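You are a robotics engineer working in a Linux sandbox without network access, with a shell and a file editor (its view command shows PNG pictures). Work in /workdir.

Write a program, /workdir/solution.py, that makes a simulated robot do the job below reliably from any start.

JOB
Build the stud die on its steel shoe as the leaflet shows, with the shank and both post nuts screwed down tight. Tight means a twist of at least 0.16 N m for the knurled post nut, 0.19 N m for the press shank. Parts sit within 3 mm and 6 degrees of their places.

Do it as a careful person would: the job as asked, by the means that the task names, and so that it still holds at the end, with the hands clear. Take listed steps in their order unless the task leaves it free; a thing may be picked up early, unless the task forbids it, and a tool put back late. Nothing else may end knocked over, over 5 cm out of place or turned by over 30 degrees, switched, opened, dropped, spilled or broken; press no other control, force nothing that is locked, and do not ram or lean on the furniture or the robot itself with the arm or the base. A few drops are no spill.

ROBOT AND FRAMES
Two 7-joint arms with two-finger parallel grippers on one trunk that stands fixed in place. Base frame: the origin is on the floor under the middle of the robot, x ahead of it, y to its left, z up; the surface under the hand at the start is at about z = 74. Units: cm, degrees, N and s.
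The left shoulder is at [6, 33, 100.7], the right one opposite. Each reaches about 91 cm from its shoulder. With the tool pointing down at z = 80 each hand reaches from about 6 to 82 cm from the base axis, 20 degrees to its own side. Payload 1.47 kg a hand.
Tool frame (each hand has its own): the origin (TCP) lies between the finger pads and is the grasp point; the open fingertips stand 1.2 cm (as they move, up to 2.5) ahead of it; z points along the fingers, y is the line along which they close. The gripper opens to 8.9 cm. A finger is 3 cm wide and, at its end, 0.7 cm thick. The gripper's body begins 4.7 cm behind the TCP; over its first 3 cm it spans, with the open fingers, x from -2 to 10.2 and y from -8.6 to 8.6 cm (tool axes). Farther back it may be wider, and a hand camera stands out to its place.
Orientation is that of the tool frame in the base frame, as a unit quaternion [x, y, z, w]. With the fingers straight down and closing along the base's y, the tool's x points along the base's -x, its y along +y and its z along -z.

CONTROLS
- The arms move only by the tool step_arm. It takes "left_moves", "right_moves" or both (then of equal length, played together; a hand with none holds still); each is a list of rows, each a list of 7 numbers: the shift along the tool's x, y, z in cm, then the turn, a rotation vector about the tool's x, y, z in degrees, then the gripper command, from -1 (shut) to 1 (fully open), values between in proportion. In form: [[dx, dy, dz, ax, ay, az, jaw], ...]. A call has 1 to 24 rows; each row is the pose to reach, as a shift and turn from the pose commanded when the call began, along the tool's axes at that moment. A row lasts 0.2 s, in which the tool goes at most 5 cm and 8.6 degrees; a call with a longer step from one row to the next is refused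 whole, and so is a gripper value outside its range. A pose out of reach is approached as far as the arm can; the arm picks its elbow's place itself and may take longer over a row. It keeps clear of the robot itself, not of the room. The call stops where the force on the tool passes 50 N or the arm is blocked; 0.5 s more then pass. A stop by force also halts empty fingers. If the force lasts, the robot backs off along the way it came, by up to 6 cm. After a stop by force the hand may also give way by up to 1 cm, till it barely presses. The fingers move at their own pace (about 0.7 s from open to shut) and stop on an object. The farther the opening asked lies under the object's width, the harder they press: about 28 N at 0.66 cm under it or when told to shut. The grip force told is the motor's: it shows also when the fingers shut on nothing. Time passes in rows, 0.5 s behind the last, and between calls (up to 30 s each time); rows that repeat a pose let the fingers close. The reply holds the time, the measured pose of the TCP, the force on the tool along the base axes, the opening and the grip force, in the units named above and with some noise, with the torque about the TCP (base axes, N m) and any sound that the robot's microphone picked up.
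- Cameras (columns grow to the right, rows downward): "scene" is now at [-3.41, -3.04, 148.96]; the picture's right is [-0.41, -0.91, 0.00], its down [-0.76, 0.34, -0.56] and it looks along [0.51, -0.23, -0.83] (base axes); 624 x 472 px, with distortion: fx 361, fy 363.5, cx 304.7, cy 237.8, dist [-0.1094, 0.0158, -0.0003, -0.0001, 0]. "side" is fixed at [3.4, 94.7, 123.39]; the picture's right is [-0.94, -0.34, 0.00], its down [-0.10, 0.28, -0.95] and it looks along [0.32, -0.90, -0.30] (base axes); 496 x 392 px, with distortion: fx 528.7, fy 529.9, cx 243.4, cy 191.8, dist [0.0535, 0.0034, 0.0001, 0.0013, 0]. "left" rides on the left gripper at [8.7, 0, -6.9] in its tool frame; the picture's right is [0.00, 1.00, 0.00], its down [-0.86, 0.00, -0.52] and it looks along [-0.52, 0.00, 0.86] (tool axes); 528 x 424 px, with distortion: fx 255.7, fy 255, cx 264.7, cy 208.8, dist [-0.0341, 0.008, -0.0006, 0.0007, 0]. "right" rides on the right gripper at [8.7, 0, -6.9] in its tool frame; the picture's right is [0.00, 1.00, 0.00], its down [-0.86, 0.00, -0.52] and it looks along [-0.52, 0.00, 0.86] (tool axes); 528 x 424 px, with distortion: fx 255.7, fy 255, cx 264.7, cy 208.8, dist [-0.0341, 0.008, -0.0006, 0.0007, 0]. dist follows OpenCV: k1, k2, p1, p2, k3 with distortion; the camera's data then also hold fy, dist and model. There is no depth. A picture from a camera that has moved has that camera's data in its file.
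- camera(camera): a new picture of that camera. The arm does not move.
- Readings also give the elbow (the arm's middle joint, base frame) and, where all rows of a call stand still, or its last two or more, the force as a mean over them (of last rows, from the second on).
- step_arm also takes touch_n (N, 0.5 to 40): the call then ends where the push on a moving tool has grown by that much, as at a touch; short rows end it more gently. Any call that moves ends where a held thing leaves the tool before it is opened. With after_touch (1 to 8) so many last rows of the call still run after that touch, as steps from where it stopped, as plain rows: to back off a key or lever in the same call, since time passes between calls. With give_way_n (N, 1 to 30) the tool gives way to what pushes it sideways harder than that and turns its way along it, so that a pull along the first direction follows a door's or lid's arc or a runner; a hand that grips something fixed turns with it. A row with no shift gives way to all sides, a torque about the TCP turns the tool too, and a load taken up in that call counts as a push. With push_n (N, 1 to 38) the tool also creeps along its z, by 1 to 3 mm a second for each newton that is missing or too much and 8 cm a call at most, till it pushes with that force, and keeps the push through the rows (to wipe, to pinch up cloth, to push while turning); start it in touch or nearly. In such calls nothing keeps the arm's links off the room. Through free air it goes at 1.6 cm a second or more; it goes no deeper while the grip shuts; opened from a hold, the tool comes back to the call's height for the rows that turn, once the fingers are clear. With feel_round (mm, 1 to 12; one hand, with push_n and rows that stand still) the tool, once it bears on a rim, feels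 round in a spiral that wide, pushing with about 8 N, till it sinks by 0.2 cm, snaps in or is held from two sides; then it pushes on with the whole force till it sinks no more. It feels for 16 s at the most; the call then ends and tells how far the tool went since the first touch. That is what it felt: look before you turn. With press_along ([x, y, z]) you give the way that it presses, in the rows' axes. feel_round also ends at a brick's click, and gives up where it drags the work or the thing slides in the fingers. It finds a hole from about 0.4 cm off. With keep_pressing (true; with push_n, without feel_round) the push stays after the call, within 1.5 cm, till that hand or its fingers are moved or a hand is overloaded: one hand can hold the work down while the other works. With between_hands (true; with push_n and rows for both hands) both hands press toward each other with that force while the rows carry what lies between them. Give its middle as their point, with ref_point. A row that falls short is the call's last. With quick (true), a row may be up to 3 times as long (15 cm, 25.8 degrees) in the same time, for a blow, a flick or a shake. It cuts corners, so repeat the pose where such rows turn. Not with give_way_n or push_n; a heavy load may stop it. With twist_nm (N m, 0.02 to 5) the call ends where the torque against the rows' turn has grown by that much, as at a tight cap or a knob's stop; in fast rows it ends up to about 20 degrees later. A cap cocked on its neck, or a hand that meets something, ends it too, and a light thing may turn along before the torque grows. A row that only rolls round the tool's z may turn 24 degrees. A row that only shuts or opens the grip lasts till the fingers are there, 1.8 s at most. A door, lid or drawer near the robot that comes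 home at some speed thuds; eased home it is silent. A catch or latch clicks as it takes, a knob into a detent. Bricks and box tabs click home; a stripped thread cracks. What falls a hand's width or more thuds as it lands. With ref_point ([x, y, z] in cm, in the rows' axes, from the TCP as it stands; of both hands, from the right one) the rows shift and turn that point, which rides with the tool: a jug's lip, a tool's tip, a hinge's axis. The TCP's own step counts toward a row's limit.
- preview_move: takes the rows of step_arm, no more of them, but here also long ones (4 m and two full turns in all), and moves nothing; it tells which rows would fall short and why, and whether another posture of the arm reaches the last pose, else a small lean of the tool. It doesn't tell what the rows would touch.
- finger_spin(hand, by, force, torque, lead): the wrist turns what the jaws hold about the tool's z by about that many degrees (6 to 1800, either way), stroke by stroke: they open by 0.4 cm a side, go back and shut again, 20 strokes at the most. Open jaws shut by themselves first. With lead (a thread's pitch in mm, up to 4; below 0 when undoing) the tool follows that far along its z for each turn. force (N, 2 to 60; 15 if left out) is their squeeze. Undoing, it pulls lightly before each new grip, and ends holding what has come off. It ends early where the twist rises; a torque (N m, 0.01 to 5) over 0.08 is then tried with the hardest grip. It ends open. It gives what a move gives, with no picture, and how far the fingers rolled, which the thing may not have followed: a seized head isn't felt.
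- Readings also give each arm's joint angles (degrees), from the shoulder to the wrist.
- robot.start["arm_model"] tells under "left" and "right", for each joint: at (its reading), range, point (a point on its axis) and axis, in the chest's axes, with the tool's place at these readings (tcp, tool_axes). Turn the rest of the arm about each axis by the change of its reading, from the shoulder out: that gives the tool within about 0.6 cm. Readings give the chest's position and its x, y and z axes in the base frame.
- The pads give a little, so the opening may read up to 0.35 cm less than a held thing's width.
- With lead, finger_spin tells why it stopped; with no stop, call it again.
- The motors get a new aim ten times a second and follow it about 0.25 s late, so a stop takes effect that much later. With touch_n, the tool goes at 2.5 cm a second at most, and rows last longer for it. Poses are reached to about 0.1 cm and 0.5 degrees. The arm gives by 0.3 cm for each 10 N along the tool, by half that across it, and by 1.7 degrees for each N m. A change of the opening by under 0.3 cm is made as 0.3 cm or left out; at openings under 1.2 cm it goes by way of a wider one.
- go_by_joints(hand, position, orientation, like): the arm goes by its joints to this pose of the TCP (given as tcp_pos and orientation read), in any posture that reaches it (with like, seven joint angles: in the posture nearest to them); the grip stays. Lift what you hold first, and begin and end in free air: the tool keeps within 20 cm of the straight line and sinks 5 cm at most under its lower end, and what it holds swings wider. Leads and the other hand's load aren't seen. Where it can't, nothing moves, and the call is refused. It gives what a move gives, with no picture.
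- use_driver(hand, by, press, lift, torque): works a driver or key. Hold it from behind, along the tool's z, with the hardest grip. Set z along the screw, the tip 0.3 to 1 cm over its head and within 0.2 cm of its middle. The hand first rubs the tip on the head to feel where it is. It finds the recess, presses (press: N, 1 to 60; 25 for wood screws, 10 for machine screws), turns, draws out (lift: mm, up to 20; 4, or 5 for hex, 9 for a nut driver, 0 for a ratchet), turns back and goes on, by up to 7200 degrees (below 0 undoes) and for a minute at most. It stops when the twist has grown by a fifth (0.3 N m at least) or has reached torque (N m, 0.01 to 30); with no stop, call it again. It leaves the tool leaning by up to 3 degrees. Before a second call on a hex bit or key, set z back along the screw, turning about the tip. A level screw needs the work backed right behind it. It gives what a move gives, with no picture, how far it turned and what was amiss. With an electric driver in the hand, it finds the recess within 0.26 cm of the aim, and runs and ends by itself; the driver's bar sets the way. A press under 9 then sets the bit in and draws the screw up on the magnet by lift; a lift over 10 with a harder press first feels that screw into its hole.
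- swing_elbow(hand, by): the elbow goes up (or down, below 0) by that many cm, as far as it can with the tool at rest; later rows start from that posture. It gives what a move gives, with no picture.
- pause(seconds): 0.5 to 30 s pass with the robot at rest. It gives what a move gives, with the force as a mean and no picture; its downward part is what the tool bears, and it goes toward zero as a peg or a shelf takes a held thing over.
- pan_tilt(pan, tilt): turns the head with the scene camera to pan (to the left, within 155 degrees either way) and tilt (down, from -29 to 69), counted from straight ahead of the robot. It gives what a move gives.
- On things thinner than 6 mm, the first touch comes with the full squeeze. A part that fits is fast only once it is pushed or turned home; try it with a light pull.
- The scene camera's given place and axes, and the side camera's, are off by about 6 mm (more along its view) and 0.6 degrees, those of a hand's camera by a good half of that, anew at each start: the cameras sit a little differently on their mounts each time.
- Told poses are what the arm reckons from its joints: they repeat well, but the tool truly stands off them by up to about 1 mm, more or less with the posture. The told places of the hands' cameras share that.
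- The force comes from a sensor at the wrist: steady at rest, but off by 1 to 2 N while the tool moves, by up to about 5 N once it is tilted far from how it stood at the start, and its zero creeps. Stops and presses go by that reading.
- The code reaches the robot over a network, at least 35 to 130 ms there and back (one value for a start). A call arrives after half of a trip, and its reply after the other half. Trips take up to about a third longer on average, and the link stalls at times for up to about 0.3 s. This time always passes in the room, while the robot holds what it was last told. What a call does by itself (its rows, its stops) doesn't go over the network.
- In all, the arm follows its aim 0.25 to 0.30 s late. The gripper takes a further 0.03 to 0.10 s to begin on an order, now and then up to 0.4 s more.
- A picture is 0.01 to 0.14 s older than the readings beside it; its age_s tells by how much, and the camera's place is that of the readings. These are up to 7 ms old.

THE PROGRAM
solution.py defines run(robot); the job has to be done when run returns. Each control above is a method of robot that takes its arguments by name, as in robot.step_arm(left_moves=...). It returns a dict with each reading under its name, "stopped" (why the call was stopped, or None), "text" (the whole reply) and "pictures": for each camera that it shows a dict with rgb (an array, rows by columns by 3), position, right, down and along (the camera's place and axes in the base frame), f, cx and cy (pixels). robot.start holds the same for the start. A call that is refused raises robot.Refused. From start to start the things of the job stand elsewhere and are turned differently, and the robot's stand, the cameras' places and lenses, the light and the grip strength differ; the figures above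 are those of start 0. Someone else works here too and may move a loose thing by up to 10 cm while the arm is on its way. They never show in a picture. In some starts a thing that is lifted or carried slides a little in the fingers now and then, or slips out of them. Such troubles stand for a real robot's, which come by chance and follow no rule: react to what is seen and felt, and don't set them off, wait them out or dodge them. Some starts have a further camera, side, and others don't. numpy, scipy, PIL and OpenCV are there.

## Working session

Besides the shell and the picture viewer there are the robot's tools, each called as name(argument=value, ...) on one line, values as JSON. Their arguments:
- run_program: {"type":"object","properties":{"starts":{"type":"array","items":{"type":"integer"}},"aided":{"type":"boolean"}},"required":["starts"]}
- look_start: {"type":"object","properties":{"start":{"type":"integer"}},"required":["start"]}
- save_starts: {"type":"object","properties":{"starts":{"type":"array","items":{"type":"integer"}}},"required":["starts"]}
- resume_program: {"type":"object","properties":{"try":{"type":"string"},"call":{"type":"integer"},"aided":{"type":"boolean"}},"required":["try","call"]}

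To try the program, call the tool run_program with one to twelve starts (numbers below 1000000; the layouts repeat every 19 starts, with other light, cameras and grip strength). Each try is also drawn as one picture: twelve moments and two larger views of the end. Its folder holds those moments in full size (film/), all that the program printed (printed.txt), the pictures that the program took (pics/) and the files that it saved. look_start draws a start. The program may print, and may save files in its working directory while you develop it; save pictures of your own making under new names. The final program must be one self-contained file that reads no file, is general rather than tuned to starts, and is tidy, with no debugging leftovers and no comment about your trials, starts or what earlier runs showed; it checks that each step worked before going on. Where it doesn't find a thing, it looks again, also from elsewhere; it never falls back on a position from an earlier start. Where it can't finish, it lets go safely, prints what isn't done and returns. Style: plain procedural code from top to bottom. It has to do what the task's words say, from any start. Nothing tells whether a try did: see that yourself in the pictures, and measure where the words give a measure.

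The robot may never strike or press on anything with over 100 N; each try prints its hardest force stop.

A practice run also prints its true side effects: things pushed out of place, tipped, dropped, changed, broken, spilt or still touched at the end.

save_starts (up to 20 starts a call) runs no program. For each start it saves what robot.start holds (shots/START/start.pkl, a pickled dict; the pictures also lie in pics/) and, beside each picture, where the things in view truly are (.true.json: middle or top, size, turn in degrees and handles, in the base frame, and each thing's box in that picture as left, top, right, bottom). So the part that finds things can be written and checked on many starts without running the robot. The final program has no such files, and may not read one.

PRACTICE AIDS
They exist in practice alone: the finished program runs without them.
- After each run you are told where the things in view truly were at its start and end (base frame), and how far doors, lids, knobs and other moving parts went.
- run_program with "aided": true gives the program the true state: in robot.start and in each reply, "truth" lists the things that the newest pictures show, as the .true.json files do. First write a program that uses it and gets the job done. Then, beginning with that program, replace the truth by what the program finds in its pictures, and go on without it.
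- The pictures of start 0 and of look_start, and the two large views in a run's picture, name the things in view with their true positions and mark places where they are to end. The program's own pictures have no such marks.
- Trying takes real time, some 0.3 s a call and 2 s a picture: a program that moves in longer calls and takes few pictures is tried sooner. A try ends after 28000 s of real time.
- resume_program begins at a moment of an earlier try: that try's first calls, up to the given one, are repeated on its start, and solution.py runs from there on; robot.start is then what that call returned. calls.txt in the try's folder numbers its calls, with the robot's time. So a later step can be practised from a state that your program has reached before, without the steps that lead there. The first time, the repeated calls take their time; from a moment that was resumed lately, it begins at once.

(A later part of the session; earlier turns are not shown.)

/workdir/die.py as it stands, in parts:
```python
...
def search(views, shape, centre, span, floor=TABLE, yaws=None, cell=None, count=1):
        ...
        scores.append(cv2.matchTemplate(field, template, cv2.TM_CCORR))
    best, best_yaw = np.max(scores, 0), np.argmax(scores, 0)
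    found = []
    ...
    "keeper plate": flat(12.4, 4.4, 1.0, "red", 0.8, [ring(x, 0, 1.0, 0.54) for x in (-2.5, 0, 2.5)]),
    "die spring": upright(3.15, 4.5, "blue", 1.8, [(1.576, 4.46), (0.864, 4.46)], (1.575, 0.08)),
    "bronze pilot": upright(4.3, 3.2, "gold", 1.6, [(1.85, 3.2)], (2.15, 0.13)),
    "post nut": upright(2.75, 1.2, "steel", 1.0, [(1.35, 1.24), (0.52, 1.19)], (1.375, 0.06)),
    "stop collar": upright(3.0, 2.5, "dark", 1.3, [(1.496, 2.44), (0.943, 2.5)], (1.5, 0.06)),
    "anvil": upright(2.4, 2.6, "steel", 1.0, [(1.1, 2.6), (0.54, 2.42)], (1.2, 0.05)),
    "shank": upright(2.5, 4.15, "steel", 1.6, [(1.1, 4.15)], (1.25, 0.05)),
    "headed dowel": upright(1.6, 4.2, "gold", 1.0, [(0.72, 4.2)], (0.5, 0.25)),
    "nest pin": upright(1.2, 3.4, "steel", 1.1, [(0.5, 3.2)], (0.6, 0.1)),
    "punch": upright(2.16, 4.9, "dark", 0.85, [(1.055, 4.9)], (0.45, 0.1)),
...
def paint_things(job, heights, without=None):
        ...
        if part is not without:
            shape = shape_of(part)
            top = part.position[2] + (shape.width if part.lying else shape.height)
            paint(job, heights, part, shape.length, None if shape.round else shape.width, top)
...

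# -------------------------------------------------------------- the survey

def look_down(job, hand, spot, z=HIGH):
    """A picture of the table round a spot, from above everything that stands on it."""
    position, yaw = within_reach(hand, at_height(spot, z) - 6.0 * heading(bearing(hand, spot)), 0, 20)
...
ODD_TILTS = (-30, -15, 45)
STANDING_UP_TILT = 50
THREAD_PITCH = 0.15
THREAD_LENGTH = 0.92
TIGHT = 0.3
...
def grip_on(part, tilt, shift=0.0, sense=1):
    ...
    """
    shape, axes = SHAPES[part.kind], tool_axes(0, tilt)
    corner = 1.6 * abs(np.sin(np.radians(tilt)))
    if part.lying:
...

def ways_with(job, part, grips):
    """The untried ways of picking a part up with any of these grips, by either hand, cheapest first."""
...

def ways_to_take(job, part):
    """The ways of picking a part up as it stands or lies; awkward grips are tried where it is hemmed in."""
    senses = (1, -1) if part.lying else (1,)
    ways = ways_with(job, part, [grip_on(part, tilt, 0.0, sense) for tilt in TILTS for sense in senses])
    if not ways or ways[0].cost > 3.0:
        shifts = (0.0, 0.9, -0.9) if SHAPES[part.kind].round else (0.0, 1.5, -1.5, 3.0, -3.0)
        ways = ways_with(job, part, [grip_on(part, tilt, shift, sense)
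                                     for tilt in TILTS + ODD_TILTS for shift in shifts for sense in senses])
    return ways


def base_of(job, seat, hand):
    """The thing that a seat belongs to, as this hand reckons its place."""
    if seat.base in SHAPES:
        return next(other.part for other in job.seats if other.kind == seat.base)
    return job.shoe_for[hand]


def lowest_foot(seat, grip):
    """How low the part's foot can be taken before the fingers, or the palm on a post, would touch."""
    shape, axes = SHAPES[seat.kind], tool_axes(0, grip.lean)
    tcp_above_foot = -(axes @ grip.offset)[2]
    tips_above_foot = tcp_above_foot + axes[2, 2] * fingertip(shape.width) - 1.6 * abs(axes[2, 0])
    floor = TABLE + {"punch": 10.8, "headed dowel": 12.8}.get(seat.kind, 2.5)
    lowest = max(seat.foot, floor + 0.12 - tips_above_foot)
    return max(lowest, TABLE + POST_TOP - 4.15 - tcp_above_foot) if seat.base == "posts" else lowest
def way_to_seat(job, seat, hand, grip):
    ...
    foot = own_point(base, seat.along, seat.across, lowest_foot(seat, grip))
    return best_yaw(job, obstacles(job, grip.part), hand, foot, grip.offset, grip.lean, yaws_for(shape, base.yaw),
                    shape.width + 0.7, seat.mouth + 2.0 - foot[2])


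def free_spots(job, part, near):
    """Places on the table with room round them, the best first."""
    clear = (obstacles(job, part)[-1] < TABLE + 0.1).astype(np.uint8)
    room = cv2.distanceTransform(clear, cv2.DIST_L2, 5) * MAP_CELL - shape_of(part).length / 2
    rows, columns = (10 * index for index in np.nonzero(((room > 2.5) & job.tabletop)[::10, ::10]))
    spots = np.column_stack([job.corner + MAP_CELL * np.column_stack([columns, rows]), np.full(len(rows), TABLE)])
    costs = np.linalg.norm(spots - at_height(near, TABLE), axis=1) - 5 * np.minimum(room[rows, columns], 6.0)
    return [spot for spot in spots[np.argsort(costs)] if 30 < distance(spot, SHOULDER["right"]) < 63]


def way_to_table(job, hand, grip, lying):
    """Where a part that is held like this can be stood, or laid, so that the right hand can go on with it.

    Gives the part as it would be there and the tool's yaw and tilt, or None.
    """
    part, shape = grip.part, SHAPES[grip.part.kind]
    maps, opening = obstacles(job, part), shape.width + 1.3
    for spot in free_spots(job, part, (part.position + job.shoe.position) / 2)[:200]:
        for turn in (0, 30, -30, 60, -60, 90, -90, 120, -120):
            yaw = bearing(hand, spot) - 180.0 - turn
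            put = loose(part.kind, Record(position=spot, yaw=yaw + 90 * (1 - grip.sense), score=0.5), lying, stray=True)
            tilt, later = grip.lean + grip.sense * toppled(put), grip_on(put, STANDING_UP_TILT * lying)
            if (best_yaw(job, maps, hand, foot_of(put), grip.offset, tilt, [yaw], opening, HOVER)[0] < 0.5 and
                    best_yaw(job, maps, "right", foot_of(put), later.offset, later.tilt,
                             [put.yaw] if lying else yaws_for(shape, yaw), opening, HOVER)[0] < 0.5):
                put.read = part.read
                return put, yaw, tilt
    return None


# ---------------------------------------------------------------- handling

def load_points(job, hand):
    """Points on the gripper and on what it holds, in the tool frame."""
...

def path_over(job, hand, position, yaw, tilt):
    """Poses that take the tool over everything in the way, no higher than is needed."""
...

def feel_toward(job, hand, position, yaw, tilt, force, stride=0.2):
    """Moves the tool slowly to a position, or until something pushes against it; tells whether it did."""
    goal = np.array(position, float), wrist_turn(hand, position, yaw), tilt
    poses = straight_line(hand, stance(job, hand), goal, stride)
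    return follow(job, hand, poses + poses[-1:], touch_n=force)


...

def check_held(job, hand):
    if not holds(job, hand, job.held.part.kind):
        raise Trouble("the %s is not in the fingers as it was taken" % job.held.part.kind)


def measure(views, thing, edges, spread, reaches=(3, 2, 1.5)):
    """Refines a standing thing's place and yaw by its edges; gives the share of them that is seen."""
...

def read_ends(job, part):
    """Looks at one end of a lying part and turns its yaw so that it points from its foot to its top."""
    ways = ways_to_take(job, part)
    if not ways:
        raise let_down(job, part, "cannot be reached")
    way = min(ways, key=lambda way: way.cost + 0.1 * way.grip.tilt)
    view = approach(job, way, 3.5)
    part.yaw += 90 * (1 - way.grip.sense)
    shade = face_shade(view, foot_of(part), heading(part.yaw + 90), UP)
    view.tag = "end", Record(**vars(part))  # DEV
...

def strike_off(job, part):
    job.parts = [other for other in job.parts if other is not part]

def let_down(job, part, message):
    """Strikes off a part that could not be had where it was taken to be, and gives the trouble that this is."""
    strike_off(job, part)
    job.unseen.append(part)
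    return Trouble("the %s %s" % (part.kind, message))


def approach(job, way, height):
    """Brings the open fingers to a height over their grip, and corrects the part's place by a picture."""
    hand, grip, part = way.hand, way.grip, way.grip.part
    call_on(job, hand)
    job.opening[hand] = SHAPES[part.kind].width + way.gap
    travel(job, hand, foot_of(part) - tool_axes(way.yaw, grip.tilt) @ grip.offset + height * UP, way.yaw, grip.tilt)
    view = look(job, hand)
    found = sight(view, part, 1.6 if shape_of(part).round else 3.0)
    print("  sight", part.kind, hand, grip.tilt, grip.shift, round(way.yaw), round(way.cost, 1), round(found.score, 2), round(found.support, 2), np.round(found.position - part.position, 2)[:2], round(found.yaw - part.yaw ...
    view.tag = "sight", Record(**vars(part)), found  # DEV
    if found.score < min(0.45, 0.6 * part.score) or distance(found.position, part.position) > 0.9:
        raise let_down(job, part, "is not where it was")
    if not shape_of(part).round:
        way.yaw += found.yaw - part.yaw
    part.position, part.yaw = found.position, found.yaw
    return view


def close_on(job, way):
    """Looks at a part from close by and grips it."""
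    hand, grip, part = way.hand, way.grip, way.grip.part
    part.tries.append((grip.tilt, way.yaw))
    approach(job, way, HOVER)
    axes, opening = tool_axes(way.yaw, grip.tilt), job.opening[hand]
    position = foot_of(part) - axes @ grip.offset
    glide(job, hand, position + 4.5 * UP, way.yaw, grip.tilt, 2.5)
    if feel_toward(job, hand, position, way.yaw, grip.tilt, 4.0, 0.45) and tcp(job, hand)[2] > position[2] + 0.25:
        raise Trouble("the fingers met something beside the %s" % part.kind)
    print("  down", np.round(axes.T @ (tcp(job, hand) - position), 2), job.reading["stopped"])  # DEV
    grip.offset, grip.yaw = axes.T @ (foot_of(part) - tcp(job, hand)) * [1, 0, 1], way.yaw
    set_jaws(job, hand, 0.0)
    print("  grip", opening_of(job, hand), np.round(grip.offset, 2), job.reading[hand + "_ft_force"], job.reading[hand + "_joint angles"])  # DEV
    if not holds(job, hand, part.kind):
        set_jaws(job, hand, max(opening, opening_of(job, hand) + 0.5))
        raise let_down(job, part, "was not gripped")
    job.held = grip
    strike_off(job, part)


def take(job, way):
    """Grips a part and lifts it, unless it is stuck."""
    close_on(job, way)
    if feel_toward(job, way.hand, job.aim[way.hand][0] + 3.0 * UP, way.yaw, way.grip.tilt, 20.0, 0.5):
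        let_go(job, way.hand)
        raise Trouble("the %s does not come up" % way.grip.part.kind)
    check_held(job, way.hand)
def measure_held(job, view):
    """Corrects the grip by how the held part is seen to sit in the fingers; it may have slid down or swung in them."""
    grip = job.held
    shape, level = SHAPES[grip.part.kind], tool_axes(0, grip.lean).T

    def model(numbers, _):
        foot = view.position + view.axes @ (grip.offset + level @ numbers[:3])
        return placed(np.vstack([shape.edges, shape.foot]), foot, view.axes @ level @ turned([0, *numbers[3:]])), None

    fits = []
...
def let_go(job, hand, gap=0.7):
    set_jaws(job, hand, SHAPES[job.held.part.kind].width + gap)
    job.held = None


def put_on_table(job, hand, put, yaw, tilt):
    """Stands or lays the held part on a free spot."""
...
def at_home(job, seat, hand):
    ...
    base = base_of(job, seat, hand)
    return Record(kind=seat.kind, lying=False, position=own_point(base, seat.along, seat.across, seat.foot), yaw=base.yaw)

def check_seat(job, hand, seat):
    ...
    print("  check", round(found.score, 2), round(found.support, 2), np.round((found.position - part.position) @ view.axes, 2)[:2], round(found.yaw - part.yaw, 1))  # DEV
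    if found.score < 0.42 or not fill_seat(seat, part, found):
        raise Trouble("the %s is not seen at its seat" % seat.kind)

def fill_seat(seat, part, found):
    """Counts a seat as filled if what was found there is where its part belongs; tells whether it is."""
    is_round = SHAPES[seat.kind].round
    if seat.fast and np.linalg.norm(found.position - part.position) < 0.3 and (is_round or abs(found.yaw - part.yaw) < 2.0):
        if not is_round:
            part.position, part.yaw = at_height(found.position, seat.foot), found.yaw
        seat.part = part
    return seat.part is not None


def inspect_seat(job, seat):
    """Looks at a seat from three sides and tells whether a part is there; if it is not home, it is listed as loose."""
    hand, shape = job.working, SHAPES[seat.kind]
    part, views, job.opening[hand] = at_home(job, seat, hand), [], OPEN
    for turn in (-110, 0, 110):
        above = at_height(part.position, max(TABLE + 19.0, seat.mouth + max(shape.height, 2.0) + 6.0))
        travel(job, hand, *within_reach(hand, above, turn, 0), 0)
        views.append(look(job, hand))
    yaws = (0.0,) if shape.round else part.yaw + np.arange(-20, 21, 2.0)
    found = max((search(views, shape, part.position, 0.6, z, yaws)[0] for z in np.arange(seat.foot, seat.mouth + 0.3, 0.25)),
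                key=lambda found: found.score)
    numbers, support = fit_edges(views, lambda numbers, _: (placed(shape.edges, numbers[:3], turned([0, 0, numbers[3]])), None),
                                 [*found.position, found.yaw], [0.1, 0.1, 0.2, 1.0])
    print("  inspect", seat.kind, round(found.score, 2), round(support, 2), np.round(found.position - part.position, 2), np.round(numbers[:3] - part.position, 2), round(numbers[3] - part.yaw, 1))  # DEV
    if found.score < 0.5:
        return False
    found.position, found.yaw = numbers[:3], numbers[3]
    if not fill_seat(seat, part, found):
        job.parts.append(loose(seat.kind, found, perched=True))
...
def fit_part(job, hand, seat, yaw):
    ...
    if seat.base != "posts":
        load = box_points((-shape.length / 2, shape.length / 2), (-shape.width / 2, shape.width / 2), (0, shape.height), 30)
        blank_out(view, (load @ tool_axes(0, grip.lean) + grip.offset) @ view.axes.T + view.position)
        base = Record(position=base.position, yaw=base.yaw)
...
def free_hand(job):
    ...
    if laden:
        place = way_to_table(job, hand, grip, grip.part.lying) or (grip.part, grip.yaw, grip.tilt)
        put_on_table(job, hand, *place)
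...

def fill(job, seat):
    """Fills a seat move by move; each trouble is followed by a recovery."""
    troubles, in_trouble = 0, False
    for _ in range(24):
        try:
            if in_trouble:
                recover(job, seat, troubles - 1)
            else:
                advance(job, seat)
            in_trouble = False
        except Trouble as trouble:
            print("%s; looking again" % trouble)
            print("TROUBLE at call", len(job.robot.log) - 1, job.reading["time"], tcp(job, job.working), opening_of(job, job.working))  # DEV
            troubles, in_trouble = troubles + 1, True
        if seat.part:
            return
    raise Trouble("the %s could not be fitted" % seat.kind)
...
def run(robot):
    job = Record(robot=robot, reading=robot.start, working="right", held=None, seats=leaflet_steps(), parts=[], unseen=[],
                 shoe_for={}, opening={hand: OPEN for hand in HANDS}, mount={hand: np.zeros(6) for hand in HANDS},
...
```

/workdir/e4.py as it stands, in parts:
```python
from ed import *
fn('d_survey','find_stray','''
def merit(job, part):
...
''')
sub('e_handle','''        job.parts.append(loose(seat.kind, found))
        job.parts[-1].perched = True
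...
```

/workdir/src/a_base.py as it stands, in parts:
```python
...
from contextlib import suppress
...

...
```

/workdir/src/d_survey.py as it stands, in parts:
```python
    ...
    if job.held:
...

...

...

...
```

```bash
cd /workdir && cat > e6.py <<'E'
from ed import *
import re
s=open('src/a_base.py').read(); i=s.index('def travel('); trav=s[i:].rstrip('\n'); open('src/a_base.py','w').write(s[:i])
sub('d_survey','''# -------------------------------------------------------------- the survey''',trav.replace('tilt, path):','tilt, path=path_over):')+'''


# -------------------------------------------------------------- the survey''')
sub('d_survey','''    points = [gripper_points(opening, True) for opening in (opening_of(job, hand), job.opening[hand])]
    if job.held:
        points.append((box_round(job.held.part.shape, 0, 0.8) - 0.8 * UP) @ tool_axes(0, job.held.lean) + job.held.offset)
    points = np.vstack(points)
''','''    grip = job.held
    if grip:
        load = (box_round(grip.part.shape, 0, 0.8) - 0.8 * UP) @ tool_axes(0, grip.lean) + grip.offset
        points = np.vstack([gripper_points(grip.width), load])
    else:
        points = np.vstack([gripper_points(opening, True) for opening in (2.0, 5.5, OPEN)])
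''')
sub('d_survey','''    leads += [(job.last_seen[kind], 0.0) for kind in missing(job) if kind in job.last_seen]
''','''    leads += [(part.position, 0.0) for part in job.struck_off[:-4:-1] if part.kind in missing(job)]
''')
sub('d_survey','''    job.last_seen[part.kind] = part.position
''','''    job.struck_off.append(part)
''')
fn('d_survey','appraise','''
def appraise(job, views, kinds, place):
    """The part of one of these kinds, in any posture near a place, that the views show best."""
    heights, finds = surfaces(job), []
    column, row = map_cells(job, place)
    levels = np.unique(heights[max(row - 10, 0):row + 11, max(column - 10, 0):column + 11])
    for kind, (posture, shapes), level in product(kinds, POSTURES.items(), levels):
        span = 1.0 + 0.45 * max(SHAPES[kind].length, SHAPES[kind].height)
        hole = 1.5 if level < TABLE + 2.0 else 1.2
        for above in (-0.5, 0, 0.5, 1.0) if posture == "lying" else (-hole, -0.6, 0, 0.6):
            if kind in shapes and level + above >= TABLE:
                finds += [loose(kind, found, posture, stray=True, askew=above not in (0, -hole))
                          for found in search(views, shapes[kind], place, span, level + above, count=3)]
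    finds = [part for part in finds if all(np.linalg.norm(other.position - part.position) > 1.0 for other in all_parts(job))]
    part = max(finds, key=lambda part: part.score)
    support = 0  # DEV
    if part.lying:
        part.askew |= part.score < 0.4
    else:
        floor, support = part.position[2], fit_standing(views, part)
        part.askew |= part.score < 0.5 or support < 0.42 or abs(part.position[2] - floor) > 0.35
        part.position = at_height(part.position, floor)
    print("  appraise", part.kind, "lying" if part.lying else "inverted" if part.inverted else "standing", "askew" * int(part.askew), np.round(part.position, 2), round(part.yaw), round(part.score, 2), round(support, 2), [round(max([p.score for p in finds if (p.lying, p.inverted) == key], default=0), 2) for key in ((0, 0), (0, 1), (1, 0))])  # DEV
    return part
''')
sub('a_base','import islice','import islice, product')
f='e_handle'
sub(f,'''STANDING_UP_TILT = 50
''','''STANDING_UP_TILT = 50
LAYING_DOWN_TILT = -40
''')
sub(f,'''    shape, axes = SHAPES[part.kind], tool_axes(0, tilt)
    corner''','''    shape, axes = part.shape, tool_axes(0, tilt)
    corner''')
fn(f,'best_yaw','''
def best_yaw(job, maps, hand, foot, offset, tilt, yaws, points, headroom):
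    """The cheapest (cost, yaw) at which the hand can have a part's foot here and headroom above; what was tried costs more."""
    best = np.inf, 0.0
    for yaw in yaws:
        axes = tool_axes(yaw, tilt)
        position = foot - axes @ offset
        turn = abs(wrist_turn(hand, position, yaw))
        if turn < 150 and all(reaches(hand, position + lift * UP, yaw, tilt) for lift in (0, headroom)):
            tries = sum(np.linalg.norm(place - position) < 0.7 and abs(wrap(angle - yaw)) < 25 for place, angle in job.tried)
            best = min(best, (crowding(job, maps, points, position, axes) + 0.6 * (turn / 150) ** 2 + 1.5 * tries, float(yaw)))
    return best
''')
fn(f,'ways_with','''
def ways_with(job, grips):
    """The ways of picking a part up with any of these grips, by either hand, cheapest first."""
    maps, ways = obstacles(job, grips[0].part), []
    for grip in grips:
        part, shape = grip.part, grip.part.shape
        yaws = (part.yaw + 90 * (1 - grip.sense),) if part.lying else yaws_for(shape, part.yaw)
        awkward = 0.08 * abs(grip.tilt) + abs(grip.shift) + part.askew * 1.5 * (shape.height - shape.depth)
        for tightness, gap in enumerate((2.4, 1.3, 0.7) if part.askew else (1.3, 0.7)):
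            points = gripper_points(shape.width + gap, not part.perched)
            for hand in HANDS:
                cost, yaw = best_yaw(job, maps, hand, foot_of(part), grip.offset, grip.tilt, yaws, points, HOVER)
                if cost < np.inf:
                    cost += awkward + tightness + 0.6 * (hand == "left")
                    ways.append(Record(cost=cost, hand=hand, yaw=yaw, gap=gap, grip=grip))
    return sorted(ways, key=lambda way: way.cost)
''')
fn(f,'ways_to_take','''
def ways_to_take(job, part):
    """The ways of picking a part up as it stands or lies; awkward grips are tried where it is hemmed in."""
    senses = (1, -1) if part.lying else (1,)
    ways = ways_with(job, [grip_on(part, tilt, 0.0, sense) for tilt, sense in product(TILTS, senses)])
    if not ways or ways[0].cost > 3.0:
        shifts = (0.0, 0.9, -0.9) if part.shape.round else (0.0, 1.5, -1.5, 3.0, -3.0)
        ways = ways_with(job, [grip_on(part, *how) for how in product(TILTS + ODD_TILTS, shifts, senses)])
    return ways


def ways_to_grab(job, part):
    """The ways of getting hold of a part just to shift it: as a plain block, across or end to end, and low down."""
    looks, grips = part.looks, []
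    floor = max(part.position[2] - 0.8, TABLE)
    height = part.position[2] + looks.height - floor
    for turn, tips in product(range(0, 180, 30 if looks.round else 90), np.arange(0.2, height - 0.5 * looks.height, 0.4)):
        length, width = (looks.width, looks.length) if turn else (looks.length, looks.width)
        block = variant(part, shape=Record(length=length, width=width, height=height, depth=height - tips, round=False),
                        position=at_height(part.position, floor), yaw=part.yaw + turn, turn=turn, lying=False, askew=True)
        play = 1.35 if turn or looks.round else min(0.7 + length / 2, 3.0)
        if width < 6.0:
            grips += [grip_on(block, *how) for how in product((0, 15, 30, -15), np.linspace(-play, play, 7))]
    return ways_with(job, grips)
''')
sub(f,'''yaws_for(shape, base.yaw),
                    shape.width + 0.7, seat''','''yaws_for(shape, base.yaw),
                    gripper_points(shape.width + 0.7), seat''')
fn(f,'free_spots','''
def free_spots(job, part, near):
    """Places on the table with room round them and well away from its edge, the best first."""
    clear = (obstacles(job, part)[-1] < TABLE + 0.1).astype(np.uint8)
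    room = (cv2.distanceTransform(clear, cv2.DIST_L2, 5) * MAP_CELL - part.looks.length / 2)[::10, ::10]
    x, y = (coordinate[::10, ::10] for coordinate in map_places(job))
    good = (room > 2.5) & (x > job.front + 5.0) & (y > job.wall + 5.0)
    spots = np.column_stack([x[good], y[good], np.full(good.sum(), TABLE)])
    costs = np.hypot(x - near[0], y - near[1]) - 5.0 * np.minimum(room, 6.0) - 2.0 * np.minimum(x - job.front, 12.0)
    return [spot for spot in spots[np.argsort(costs[good])] if 30 < distance(spot, SHOULDER["right"]) < 63]


def once_released(put):
    """What is known of a part that is let go where it has been put."""
    origin = put.origin
    lying = origin.lying if put.askew else put.lying
    posture = "lying" if lying else "inverted" if origin.inverted else "standing"
    return loose(put.kind, Record(position=put.position, yaw=put.yaw - put.turn, score=0.5), posture,
                 stray=True, read=origin.read, unsettled=put.askew or not (lying or origin.read))
''')
fn(f,'way_to_table','''
def way_to_table(job, hand, grip, lying):
    """Where a part that is held like this can be stood, or laid, so that the right hand can go on with it.

    Gives the part as it would be there and the tool's position, yaw and tilt, or None.
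    """
    part = grip.part
    maps, points = obstacles(job, part), gripper_points(part.shape.width + 2.4)
    for spot, turn in product(free_spots(job, part, (part.position + job.shoe.position) / 2)[:200],
                              (0, 30, -30, 60, -60, 90, -90, 120, -120)):
        yaw = bearing(hand, spot) - 180.0 - turn
        put = variant(part, position=spot, yaw=yaw + 90 * (1 - grip.sense), lying=lying)
        tilt, after = grip.lean + grip.sense * toppled(put), once_released(put)
        later = grip_on(after, STANDING_UP_TILT if after.lying else LAYING_DOWN_TILT * after.inverted)
        later_yaws = [after.yaw] if after.lying else yaws_for(after.shape, after.yaw)
        if (best_yaw(job, maps, hand, foot_of(put), grip.offset, tilt, [yaw], points, HOVER)[0] < 0.5 and
                best_yaw(job, maps, "right", foot_of(after), later.offset, later.tilt, later_yaws, points, HOVER)[0] < 0.5):
            return after, foot_of(put) - tool_axes(yaw, tilt) @ grip.offset, yaw, tilt
    return None
''')
for n in ('load_points','path_over','travel','holds','strike_off'): fn(f,n,'')
fn(f,'feel_toward','''
def feel_toward(job, hand, position, yaw, tilt, force, stride=0.2):
    """Moves the tool slowly to a position, or until something pushes against it; tells whether it did."""
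    poses = straight_path(job, hand, position, yaw, tilt, stride)
    return follow(job, hand, poses + poses[-1:], touch_n=force)
''')
fn(f,'check_held','''
def check_held(job, hand):
    grip, opening = job.held, opening_of(job, hand)
    if opening < 0.6 or abs(opening - grip.width) > 0.35 and not grip.part.askew:
        raise Trouble("the %s is not in the fingers as it was taken" % grip.part.kind)
''')
sub(f,'''    shape = shape_of(part)
    yaws = (0.0,)''','''    shape = part.looks
    yaws = (0.0,)''')
fn(f,'let_down','''
def let_down(job, part, message):
    """Strikes off a part that could not be had where it was taken to be, and gives the trouble that this is."""
    strike_off(job, part)
    job.letdowns.append(part.position)
    return Trouble("the %s %s" % (part.kind, message))
''')
fn(f,'approach','''
def approach(job, way, height):
    """Brings the open fingers to a height over their grip."""
    grip = way.grip
    call_on(job, way.hand)
    job.opening[way.hand] = grip.part.shape.width + way.gap
    travel(job, way.hand, foot_of(grip.part) - tool_axes(way.yaw, grip.tilt) @ grip.offset + height * UP, way.yaw, grip.tilt)


def confirm_place(job, way):
    """Corrects the place of the part below the fingers by a picture, which it gives."""
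    part, view = way.grip.part, look(job, way.hand)
    found = sight(view, part, 1.6 if part.looks.round else 3.0)
    print("  sight", part.kind, way.hand, way.grip.tilt, way.grip.shift, round(way.yaw), round(way.cost, 1), round(found.score, 2), round(found.support, 2), np.round(found.position - part.position, 2)[:2], round(found.yaw - part.yaw, 1))  # DEV
    view.tag = "sight", Record(**vars(part)), found  # DEV
    if found.score < (0.28 if part.lying else min(0.45, 0.6 * part.score)) or distance(found.position, part.position) > 0.9:
        raise let_down(job, part, "is not where it was")
    if not part.looks.round:
        way.yaw += found.yaw - part.yaw
    part.position, part.yaw = found.position, found.yaw
    return view
''')
sub(f,'''    ways = ways_to_take(job, part)
    if not ways:
        raise let_down(job, part, "cannot be reached")
    way = min(ways, key=lambda way: way.cost + 0.1 * way.grip.tilt)
    view = approach(job, way, 3.5)
''','''    way = min(ways, key=lambda way: way.cost + 0.1 * way.grip.tilt)
    approach(job, way, 3.5)
    view = confirm_place(job, way)
''')
sub(f,'''def read_ends(job, part):
    """Looks at one end of a lying part and turns its yaw so that it points from its foot to its top."""''','''def read_ends(job, part, ways):
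    """Looks at one end of the lying shank and turns its yaw so that it points from the bored foot to the top."""''')
fn(f,'close_on','''
def close_on(job, way):
    """Looks at a part from close by and grips it."""
    hand, grip, part = way.hand, way.grip, way.grip.part
    job.tried.append((foot_of(part) - tool_axes(way.yaw, grip.tilt) @ grip.offset, way.yaw))
    approach(job, way, HOVER)
    if not part.askew:
        confirm_place(job, way)
    else: print("  grab", part.kind, hand, grip.tilt, round(grip.shift, 2), "turn", part.turn, "gap", way.gap, "tips", round(part.shape.height - part.shape.depth, 1), np.round(part.position, 1), round(way.yaw), round(way.cost, 1))  # DEV
    axes, opening = tool_axes(way.yaw, grip.tilt), job.opening[hand]
    position = foot_of(part) - axes @ grip.offset
    glide(job, hand, position + 4.5 * UP, way.yaw, grip.tilt, 2.5)
    touched = feel_toward(job, hand, position, way.yaw, grip.tilt, 4.0, 0.45)
    print("  down", np.round(axes.T @ (tcp(job, hand) - position), 2), job.reading["stopped"])  # DEV
    if touched and tcp(job, hand)[2] > position[2] + 0.25:
        raise let_down(job, part, "is in the way of the fingers")
    grip.offset, grip.pose = axes.T @ (foot_of(part) - tcp(job, hand)) * [1, 0, 1], (position, way.yaw, grip.tilt)
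    set_jaws(job, hand, 0.0)
    grip.width = opening_of(job, hand)
    print("  grip", grip.width, np.round(grip.offset, 2), job.reading[hand + "_ft_force"], job.reading[hand + "_joint angles"])  # DEV
    if not (grip.width > 0.6 if part.askew else -0.45 < grip.width - part.shape.width < 0.25):
        set_jaws(job, hand, max(opening, grip.width + 0.5))
        raise let_down(job, part, "was not gripped")
    job.held = grip
    strike_off(job, part)
''')
sub(f,'''        let_go(job, way.hand)
        raise Trouble("the %s does not come up" % way.grip.part.kind)''','''        let_go(job, way.hand)
        raise let_down(job, way.grip.part, "does not come up")''')
sub(f,'''    set_jaws(job, hand, SHAPES[job.held.part.kind].width + gap)
''','''    set_jaws(job, hand, opening_of(job, hand) + gap)
''')
fn(f,'put_on_table','''
def put_on_table(job, hand, after, position, yaw, tilt):
    """Stands or lays the held part on a free spot, where it will be listed as after."""
    askew = job.held.part.askew
    travel(job, hand, position + (3.5 if askew else 2.5) * UP, yaw, tilt)
    check_held(job, hand) if opening_of(job, hand) < 0.6 else None
    touched = feel_toward(job, hand, position - (1.4 if askew else 0.6) * UP, yaw, tilt, 2.5)
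    print("  put", after.kind, "lying" * after.lying, touched, np.round(position), round(yaw), tilt, np.round(tcp(job, hand) - position, 2))  # DEV
    let_go(job, hand, 2.4 if askew else 1.3)
    job.parts.append(after)
    lift(job, hand, HOVER)
'''.replace("    check_held(job, hand) if opening_of(job, hand) < 0.6 else None\n",""))
sub(f,'''    return Record(kind=seat.kind, lying=False, position=own_point(base, seat.along, seat.across, seat.foot), yaw=base.yaw)''',
'''    return loose(seat.kind, Record(position=own_point(base, seat.along, seat.across, seat.foot), yaw=base.yaw, score=1.0))''')
fn(f,'fill_seat','''
def fill_seat(seat, part, found):
    """Counts a seat as filled if what was found there is where its part belongs; tells whether it is."""
    is_round, proud = part.shape.round, found.position[2] - seat.foot
    if (seat.fast and distance(found.position, part.position) < 0.3 and proud < (0.5 if seat.kind in SCREWED else 0.3)
            and (is_round or abs(found.yaw - part.yaw) < 2.0)):
        if not is_round:
            part.position, part.yaw = at_height(found.position, seat.foot), found.yaw
        seat.part = part
    return seat.part is not None
''')
fn(f,'inspect_seat','''
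def inspect_seat(job, seat):
    """Looks at a seat from all round and tells whether a part stands there; if it is not home, it is listed as perched."""
    part = at_home(job, seat, job.working)
    views = look_round(job, job.working, at_height(part.position, max(TABLE + 19.0, seat.mouth + max(part.shape.height, 2.0) + 6.0)))
    yaws = (0.0,) if part.shape.round else part.yaw + np.arange(-20, 21, 2.0)
    found = max((search(views, part.shape, part.position, 0.6, z, yaws)[0] for z in np.arange(seat.foot, seat.mouth + 0.3, 0.25)),
                key=lambda found: found.score)
    found = loose(seat.kind, found, perched=True)
    support = fit_standing(views, found)
    print("  inspect", seat.kind, round(found.score, 2), round(support, 2), np.round(found.position - part.position, 2), round(found.yaw - part.yaw, 1))  # DEV
    upright_there = found.score > 0.45 and support > 0.41 and distance(found.position, part.position) < 0.35
    if not (upright_there or seat.base == "posts" and found.score > 0.5):
        return False
    if not fill_seat(seat, part, found):
        job.parts.append(found)
    return True
''')
sub(f,'''        load = box_points((-shape.length / 2, shape.length / 2), (-shape.width / 2, shape.width / 2), (0, shape.height), 30)
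        blank_out(view, (load @ tool_axes''','''        blank_out([view], (box_round(shape) @ tool_axes''')
fn(f,'advance','''
def go_on_with(job, seat, part):
    """Takes a part of known posture home, or turns or moves it so that it can go there; tells whether there was a way."""
    if part.perched and seat.kind in SCREWED:
        for way in ways_with(job, [grip_on(part, 0)])[:1]:
            close_on(job, way)
            screw_down(job, way.hand, seat)
            check_seat(job, way.hand, seat)
            return True
    others = [] if part.perched or part.stray else [other for other in job.parts if other.kind == part.kind and other is not part]
    ways = sorted((way for each in [part] + others for way in ways_to_take(job, each)), key=lambda way: way.cost)
    if part.lying:
        if ways and part.kind == "shank" and not part.read:
            read_ends(job, part, ways)
            return True
        ends = [part] if part.read else [part, variant(part, yaw=part.yaw + 180.0)]
        turning = ways_with(job, [grip_on(end, STANDING_UP_TILT) for end in ends])
    elif part.inverted:
        turning = ways_with(job, [grip_on(part, LAYING_DOWN_TILT)])
    else:
        turning, (cost, way, yaw) = [], best_direct_way(job, seat, ways)
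        if cost < np.inf:
            take(job, way)
            fit_part(job, way.hand, seat, yaw)
            return True
    return move_on_table(job, [way for way in turning if way.cost < 5.0], part.inverted) or move_on_table(job, ways, part.lying)


def search_further(job, kind):
    """Searches the table anew, also from other places, till a part of a kind is found."""
    for shift in ((0, 0, 0), (4, -8, 0), (-4, 8, 0)):
        survey_again(job, shift)
        if any(part.kind == kind for part in job.parts):
            return
    raise Hopeless("no %s was found" % kind)


def advance(job, seat):
    """Makes one move toward filling a seat. The first is to picture the die, so that what falls on it can be told later."""
    part = max((part for part in job.parts if part.kind == seat.kind), key=lambda part: (part.perched, part.stray), default=None)
    if not job.die_views:
        job.die_views = look_round(job, job.working, at_height(job.shoe.position, TABLE + 24.0))
    elif not part:
        search_further(job, seat.kind)
    elif part.unsettled:
        strike_off(job, part)
        part = identify(job, [part.kind], part.position)
        if not part.sure:
            raise Trouble("the %s has not stayed as it was put" % part.kind)
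        job.parts.append(part)
    elif (part.askew or not go_on_with(job, seat, part)) and not move_on_table(job, ways_to_grab(job, part), False):
        raise let_down(job, part, "cannot be reached")
''')
sub(f,'''or (grip.part, grip.yaw, grip.tilt)''','''or (grip.part.origin, *grip.pose)''')
fn(f,'recover','''
def recover(job, seat):
    """Frees the hand after a trouble and finds out where the parts are now."""
    if not free_hand(job):
        job.parts = [part for part in job.parts if not part.perched]
        if not (seat.visited and inspect_seat(job, seat)):
            survey_again(job)
''')
fn(f,'fill','''
def fill(job, seat):
    """Fills a seat move by move; each trouble is followed by a recovery."""
    job.die_views, job.struck_off, job.tried, job.letdowns, step = [], [], [], [], advance
    for _ in range(40):
        try:
            step(job, seat)
            step = advance
        except Trouble as trouble:
            print("%s; looking again" % trouble)
            print("TROUBLE at call", len(job.robot.log) - 1, job.reading["time"], tcp(job, job.working), opening_of(job, job.working))  # DEV
            step = recover
        if seat.part:
            return
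    raise Hopeless("the %s could not be fitted" % seat.kind)
''')
sub(f,'parts=[], unseen=[],','parts=[], wall=-np.inf,')
sub(f,'''    except Trouble as trouble:
        print("Stopping''','''    except (Trouble, Hopeless) as trouble:
        print("Stopping''')
E
python e6.py && sh build.sh && python -m pyflakes die.py 2>/dev/null; python -c "import die" && grep -n "shape_of\|straight_line\|with_room\|tabletop\|paint_things\|\.tries\|unseen" die.py; cat t22.py | head -40; cat rp.py
```

```text
# offline: survey on the 19 layouts with the current code
from dv import *
for s in range(19,38,3):
    j=J(s); j.parts=[]; j.seats=leaflet_steps(); j.unseen=[]; j.shoe_for={h:j.shoe for h in HANDS}
    survey(j,j.views); print(s,[k for k in SHAPES if missing(j,k)])
    for seat in j.seats[:1]+j.seats[3:4]:
        ways=sorted((w for p in j.parts if p.kind==seat.kind for w in ways_to_take(j,p)),key=lambda w:w.cost); print(best_direct_way(j,seat,ways)[0],end=' ')
    p=[p for p in j.parts if p.lying][0]; w=ways_with(j,p,[grip_on(p,50)]) or ways_to_take(j,p); print(way_to_table(j,w[0].hand,w[0].grip,w[0].grip.tilt!=50))
    j.parts=[p for p in j.parts if p.kind!='anvil']; import time; t=time.time(); find_stray(j,j.views,'anvil'); print(time.time()-t)
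"""replay a run offline with the code that ran it (or current die.py)"""
import sys,rec,io,contextlib,importlib.util,glob,numpy as np
def replay(run,quiet=True,code=None):
    d=glob.glob(f'runs/{run}*')[0]
    import die
    if not code:
        import types; die=types.ModuleType('old'); exec(open(d+'/code.txt').read(),die.__dict__)
    die.VIEWS=[]
    with contextlib.redirect_stdout(io.StringIO() if quiet else sys.stdout):
        try: die.run(rec.Tape(None,d+'/log.pkl'))
        except (rec.End,Exception) as e: err=repr(e)
        else: err=None
    print('replay',run,err); return die.JOB,die.VIEWS
```

```bash
cd /workdir && python - <<'E'
from ed import *
sub('d_survey','''    levels = np.unique(heights[max(row - 10, 0):row + 11, max(column - 10, 0):column + 11])
''','''    levels = np.unique(heights[max(row - 10, 0):row + 11, max(column - 10, 0):column + 11])
    in_the_open = cv2.dilate(obstacles(job)[0], np.ones((13, 13)))[row, column] == TABLE
''')
sub('d_survey','''            if kind in shapes and level + above >= TABLE:''','''            if kind in shapes and level + above >= TABLE and not (above and in_the_open):''')
E
sh build.sh
cat > flip.py <<'E'
"""dev: stands, lays and inverts each kind of part on the table and looks at it from three sides"""
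import numpy as np, die, traceback
from die import *
import inject
KINDS=['anvil','nest pin','bronze pilot','shank','headed dowel','punch','stop collar','die spring','post nut']
def ident(job,part,label):
    strike_off(job,part); n=len(job.robot.log)
    f=identify(job,[part.kind],part.position); print('IDENT',label,'|',part.kind,'|',len(job.robot.log)-1,'|',np.round(part.position,2).tolist(),'|',round(part.yaw),'|',inject.truth(job,part.kind,len(job.robot.log)-n))
    job.parts.append(part)
def last(job): return job.parts[-1]
def hook(job):
    top=die.toppled
    for kind in KINDS:
        job.die_views, job.struck_off, job.tried, job.letdowns=[],[],[],[]
        print('KIND',kind,job.reading['time'],len(job.robot.log)-1)
        try:
            p=[p for p in job.parts if p.kind==kind][0]; seat=[s for s in job.seats if s.kind==kind][0]
            if kind=='shank':
                ident(job,p,'lying')
                for _ in range(4):
                    p=[p for p in job.parts if p.kind==kind][0]
                    if p.lying: go_on_with(job,seat,p)
            else: assert move_on_table(job,ways_to_take(job,p),False)
            p=last(job); ident(job,p,'standing')
            if kind=='post nut': continue
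            assert move_on_table(job,ways_with(job,[grip_on(p,-40)]),True)
            p=last(job); ident(job,p,'lying')
            if kind in ('stop collar','die spring'):
                assert move_on_table(job,ways_with(job,[grip_on(p,50)]),False); continue
            q=variant(p,yaw=p.yaw+180,shape=INVERTED[kind])
            if kind in HEADED: die.toppled=lambda part:(90.0+LYING[part.kind].slope if part.lying else 0.0)
            if not ways_with(job,[grip_on(q,50)]):
                die.toppled=top; p.yaw+=180*(kind not in HEADED); p.turn=180.0*(kind in HEADED)
                assert move_on_table(job,ways_to_take(job,p),True); p=last(job); q=variant(p,shape=INVERTED[kind])
                if kind in HEADED: p.yaw+=180; die.toppled=lambda part:(90.0+LYING[part.kind].slope if part.lying else 0.0)
            assert move_on_table(job,ways_with(job,[grip_on(q,50)]),False); die.toppled=top
            p=last(job); ident(job,p,'inverted')
            strike_off(job,p); p=loose(kind,p,'inverted',stray=True); job.parts.append(p)
            for _ in range(3):
                p=last(job)
                if p.lying or p.inverted: assert go_on_with(job,seat,p)
            ident(job,last(job),'standing')
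        except Exception as e:
            die.toppled=top; print('FAILED',kind,repr(e),'; looking again'); print(traceback.format_exc()[-400:])
            try:
                free_hand(job); job.die_views=[]; survey_again(job); print('  truth',inject.truth(job,kind,60))
            except Exception as e: print('FAILED2',traceback.format_exc()[-600:]); return
def run(tape):
    die.HOOK=hook; die.run(tape)
E
cat > inject.py <<'E'
"""dev: opens the jaws now and then while a part is held, to exercise the recovery"""
import numpy as np, copy, die
P=0.25; KINDS=None; SEED=0
class Dropper:
    def __init__(s,tape):
        s.t=tape; s.rng=np.random.default_rng(int(abs(tape.start['right_tcp_pos'][0]*1e2+tape.start['left_tcp_pos'][1]*1e4))+SEED); s.grip=None; s.count={}
    def __getattr__(s,n): return getattr(s.t,n)
    def step_arm(s,**kw):
        job=die.JOB; key=[k for k in kw if k.endswith('_moves')][0]; rows=kw[key]
        if job.held is not None and rows[0][6]==-1:
            kind=job.held.part.kind
            if job.held is not s.grip:
                s.grip=job.held; s.rows=None
                if s.rng.random()<P and s.count.get(kind,0)<2 and (not job.held.part.stray or kind=='shank') and (KINDS is None or kind in KINDS): s.rows=int(s.rng.integers(7,32))
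            if s.rows is not None:
                if s.rows<len(rows):
                    jaw=(job.held.width+0.5)/4.44-1; k=s.rows
                    if k>14: s.rows=0; return s.t.step_arm(**kw)
                    rest=[r[:6]+[jaw] for r in (rows[k:k+4]+rows[-1:]*4)[:4]]
                    r=s.t.step_arm(**{key:rows[:k]+rest+[rest[-1][:6]+[-1]]*4})
                    if r[key[:-6]+'_grip_width']>0.5 or r['stopped']: r=s.t.step_arm(**{key:[[0]*6+[-1]]*4})
                    s.rows=None; s.count[kind]=s.count.get(kind,0)+1
                    print('INJECT',kind,r[key[:-6]+'_tcp_pos'],r[key[:-6]+'_grip_width']); r=dict(r)
                    r['text']+=' left the tool'
                    if r[key[:-6]+'_grip_width']>0.5: s.t.step_arm(**{key:[[0]*6+[jaw]]*4}); job.opening[key[:-6]]=(jaw+1)*4.44
                    return r
                s.rows-=len(rows)
        return s.t.step_arm(**kw)
def truth(job,kind,n=30):
    T={}
    for nm,k,r in job.robot.log[-n:]:
        if nm=='camera':
            t=r.get('truth',[]); t=t.get('things',[]) if isinstance(t,dict) else t
            for x in t:
                if x['name']==kind: T[tuple(x['centre'])]=(x['tilt'],round(x.get('yaw',0)))
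    return T
def hook(job):
    ident=die.identify
    def identify(job,kinds,place):
        n=len(job.robot.log); p=ident(job,kinds,place)
        print('IDENT ? |',','.join(kinds),'|',len(job.robot.log)-1,'|',np.round(place,2).tolist(),'| 0 |',{k:v for kind in kinds for k,v in truth(job,kind,len(job.robot.log)-n).items() if die.distance(k,place)<6}); return p
    die.identify=identify
    for seat in job.seats:
        print(seat.kind, job.reading["time"], "call", len(job.robot.log) - 1)
        die.fill(job,seat)
    die.park(job,job.working)
def run(tape):
    die.HOOK=hook; die.run(Dropper(tape))
E
cat > solution.py <<'E'
import sys; sys.path.insert(0,'/workdir')
import rec, die, inject, flip
def run(robot):
    rec.play(robot, flip.run)
E
python -c "import flip"
```

```text
(no output)
```

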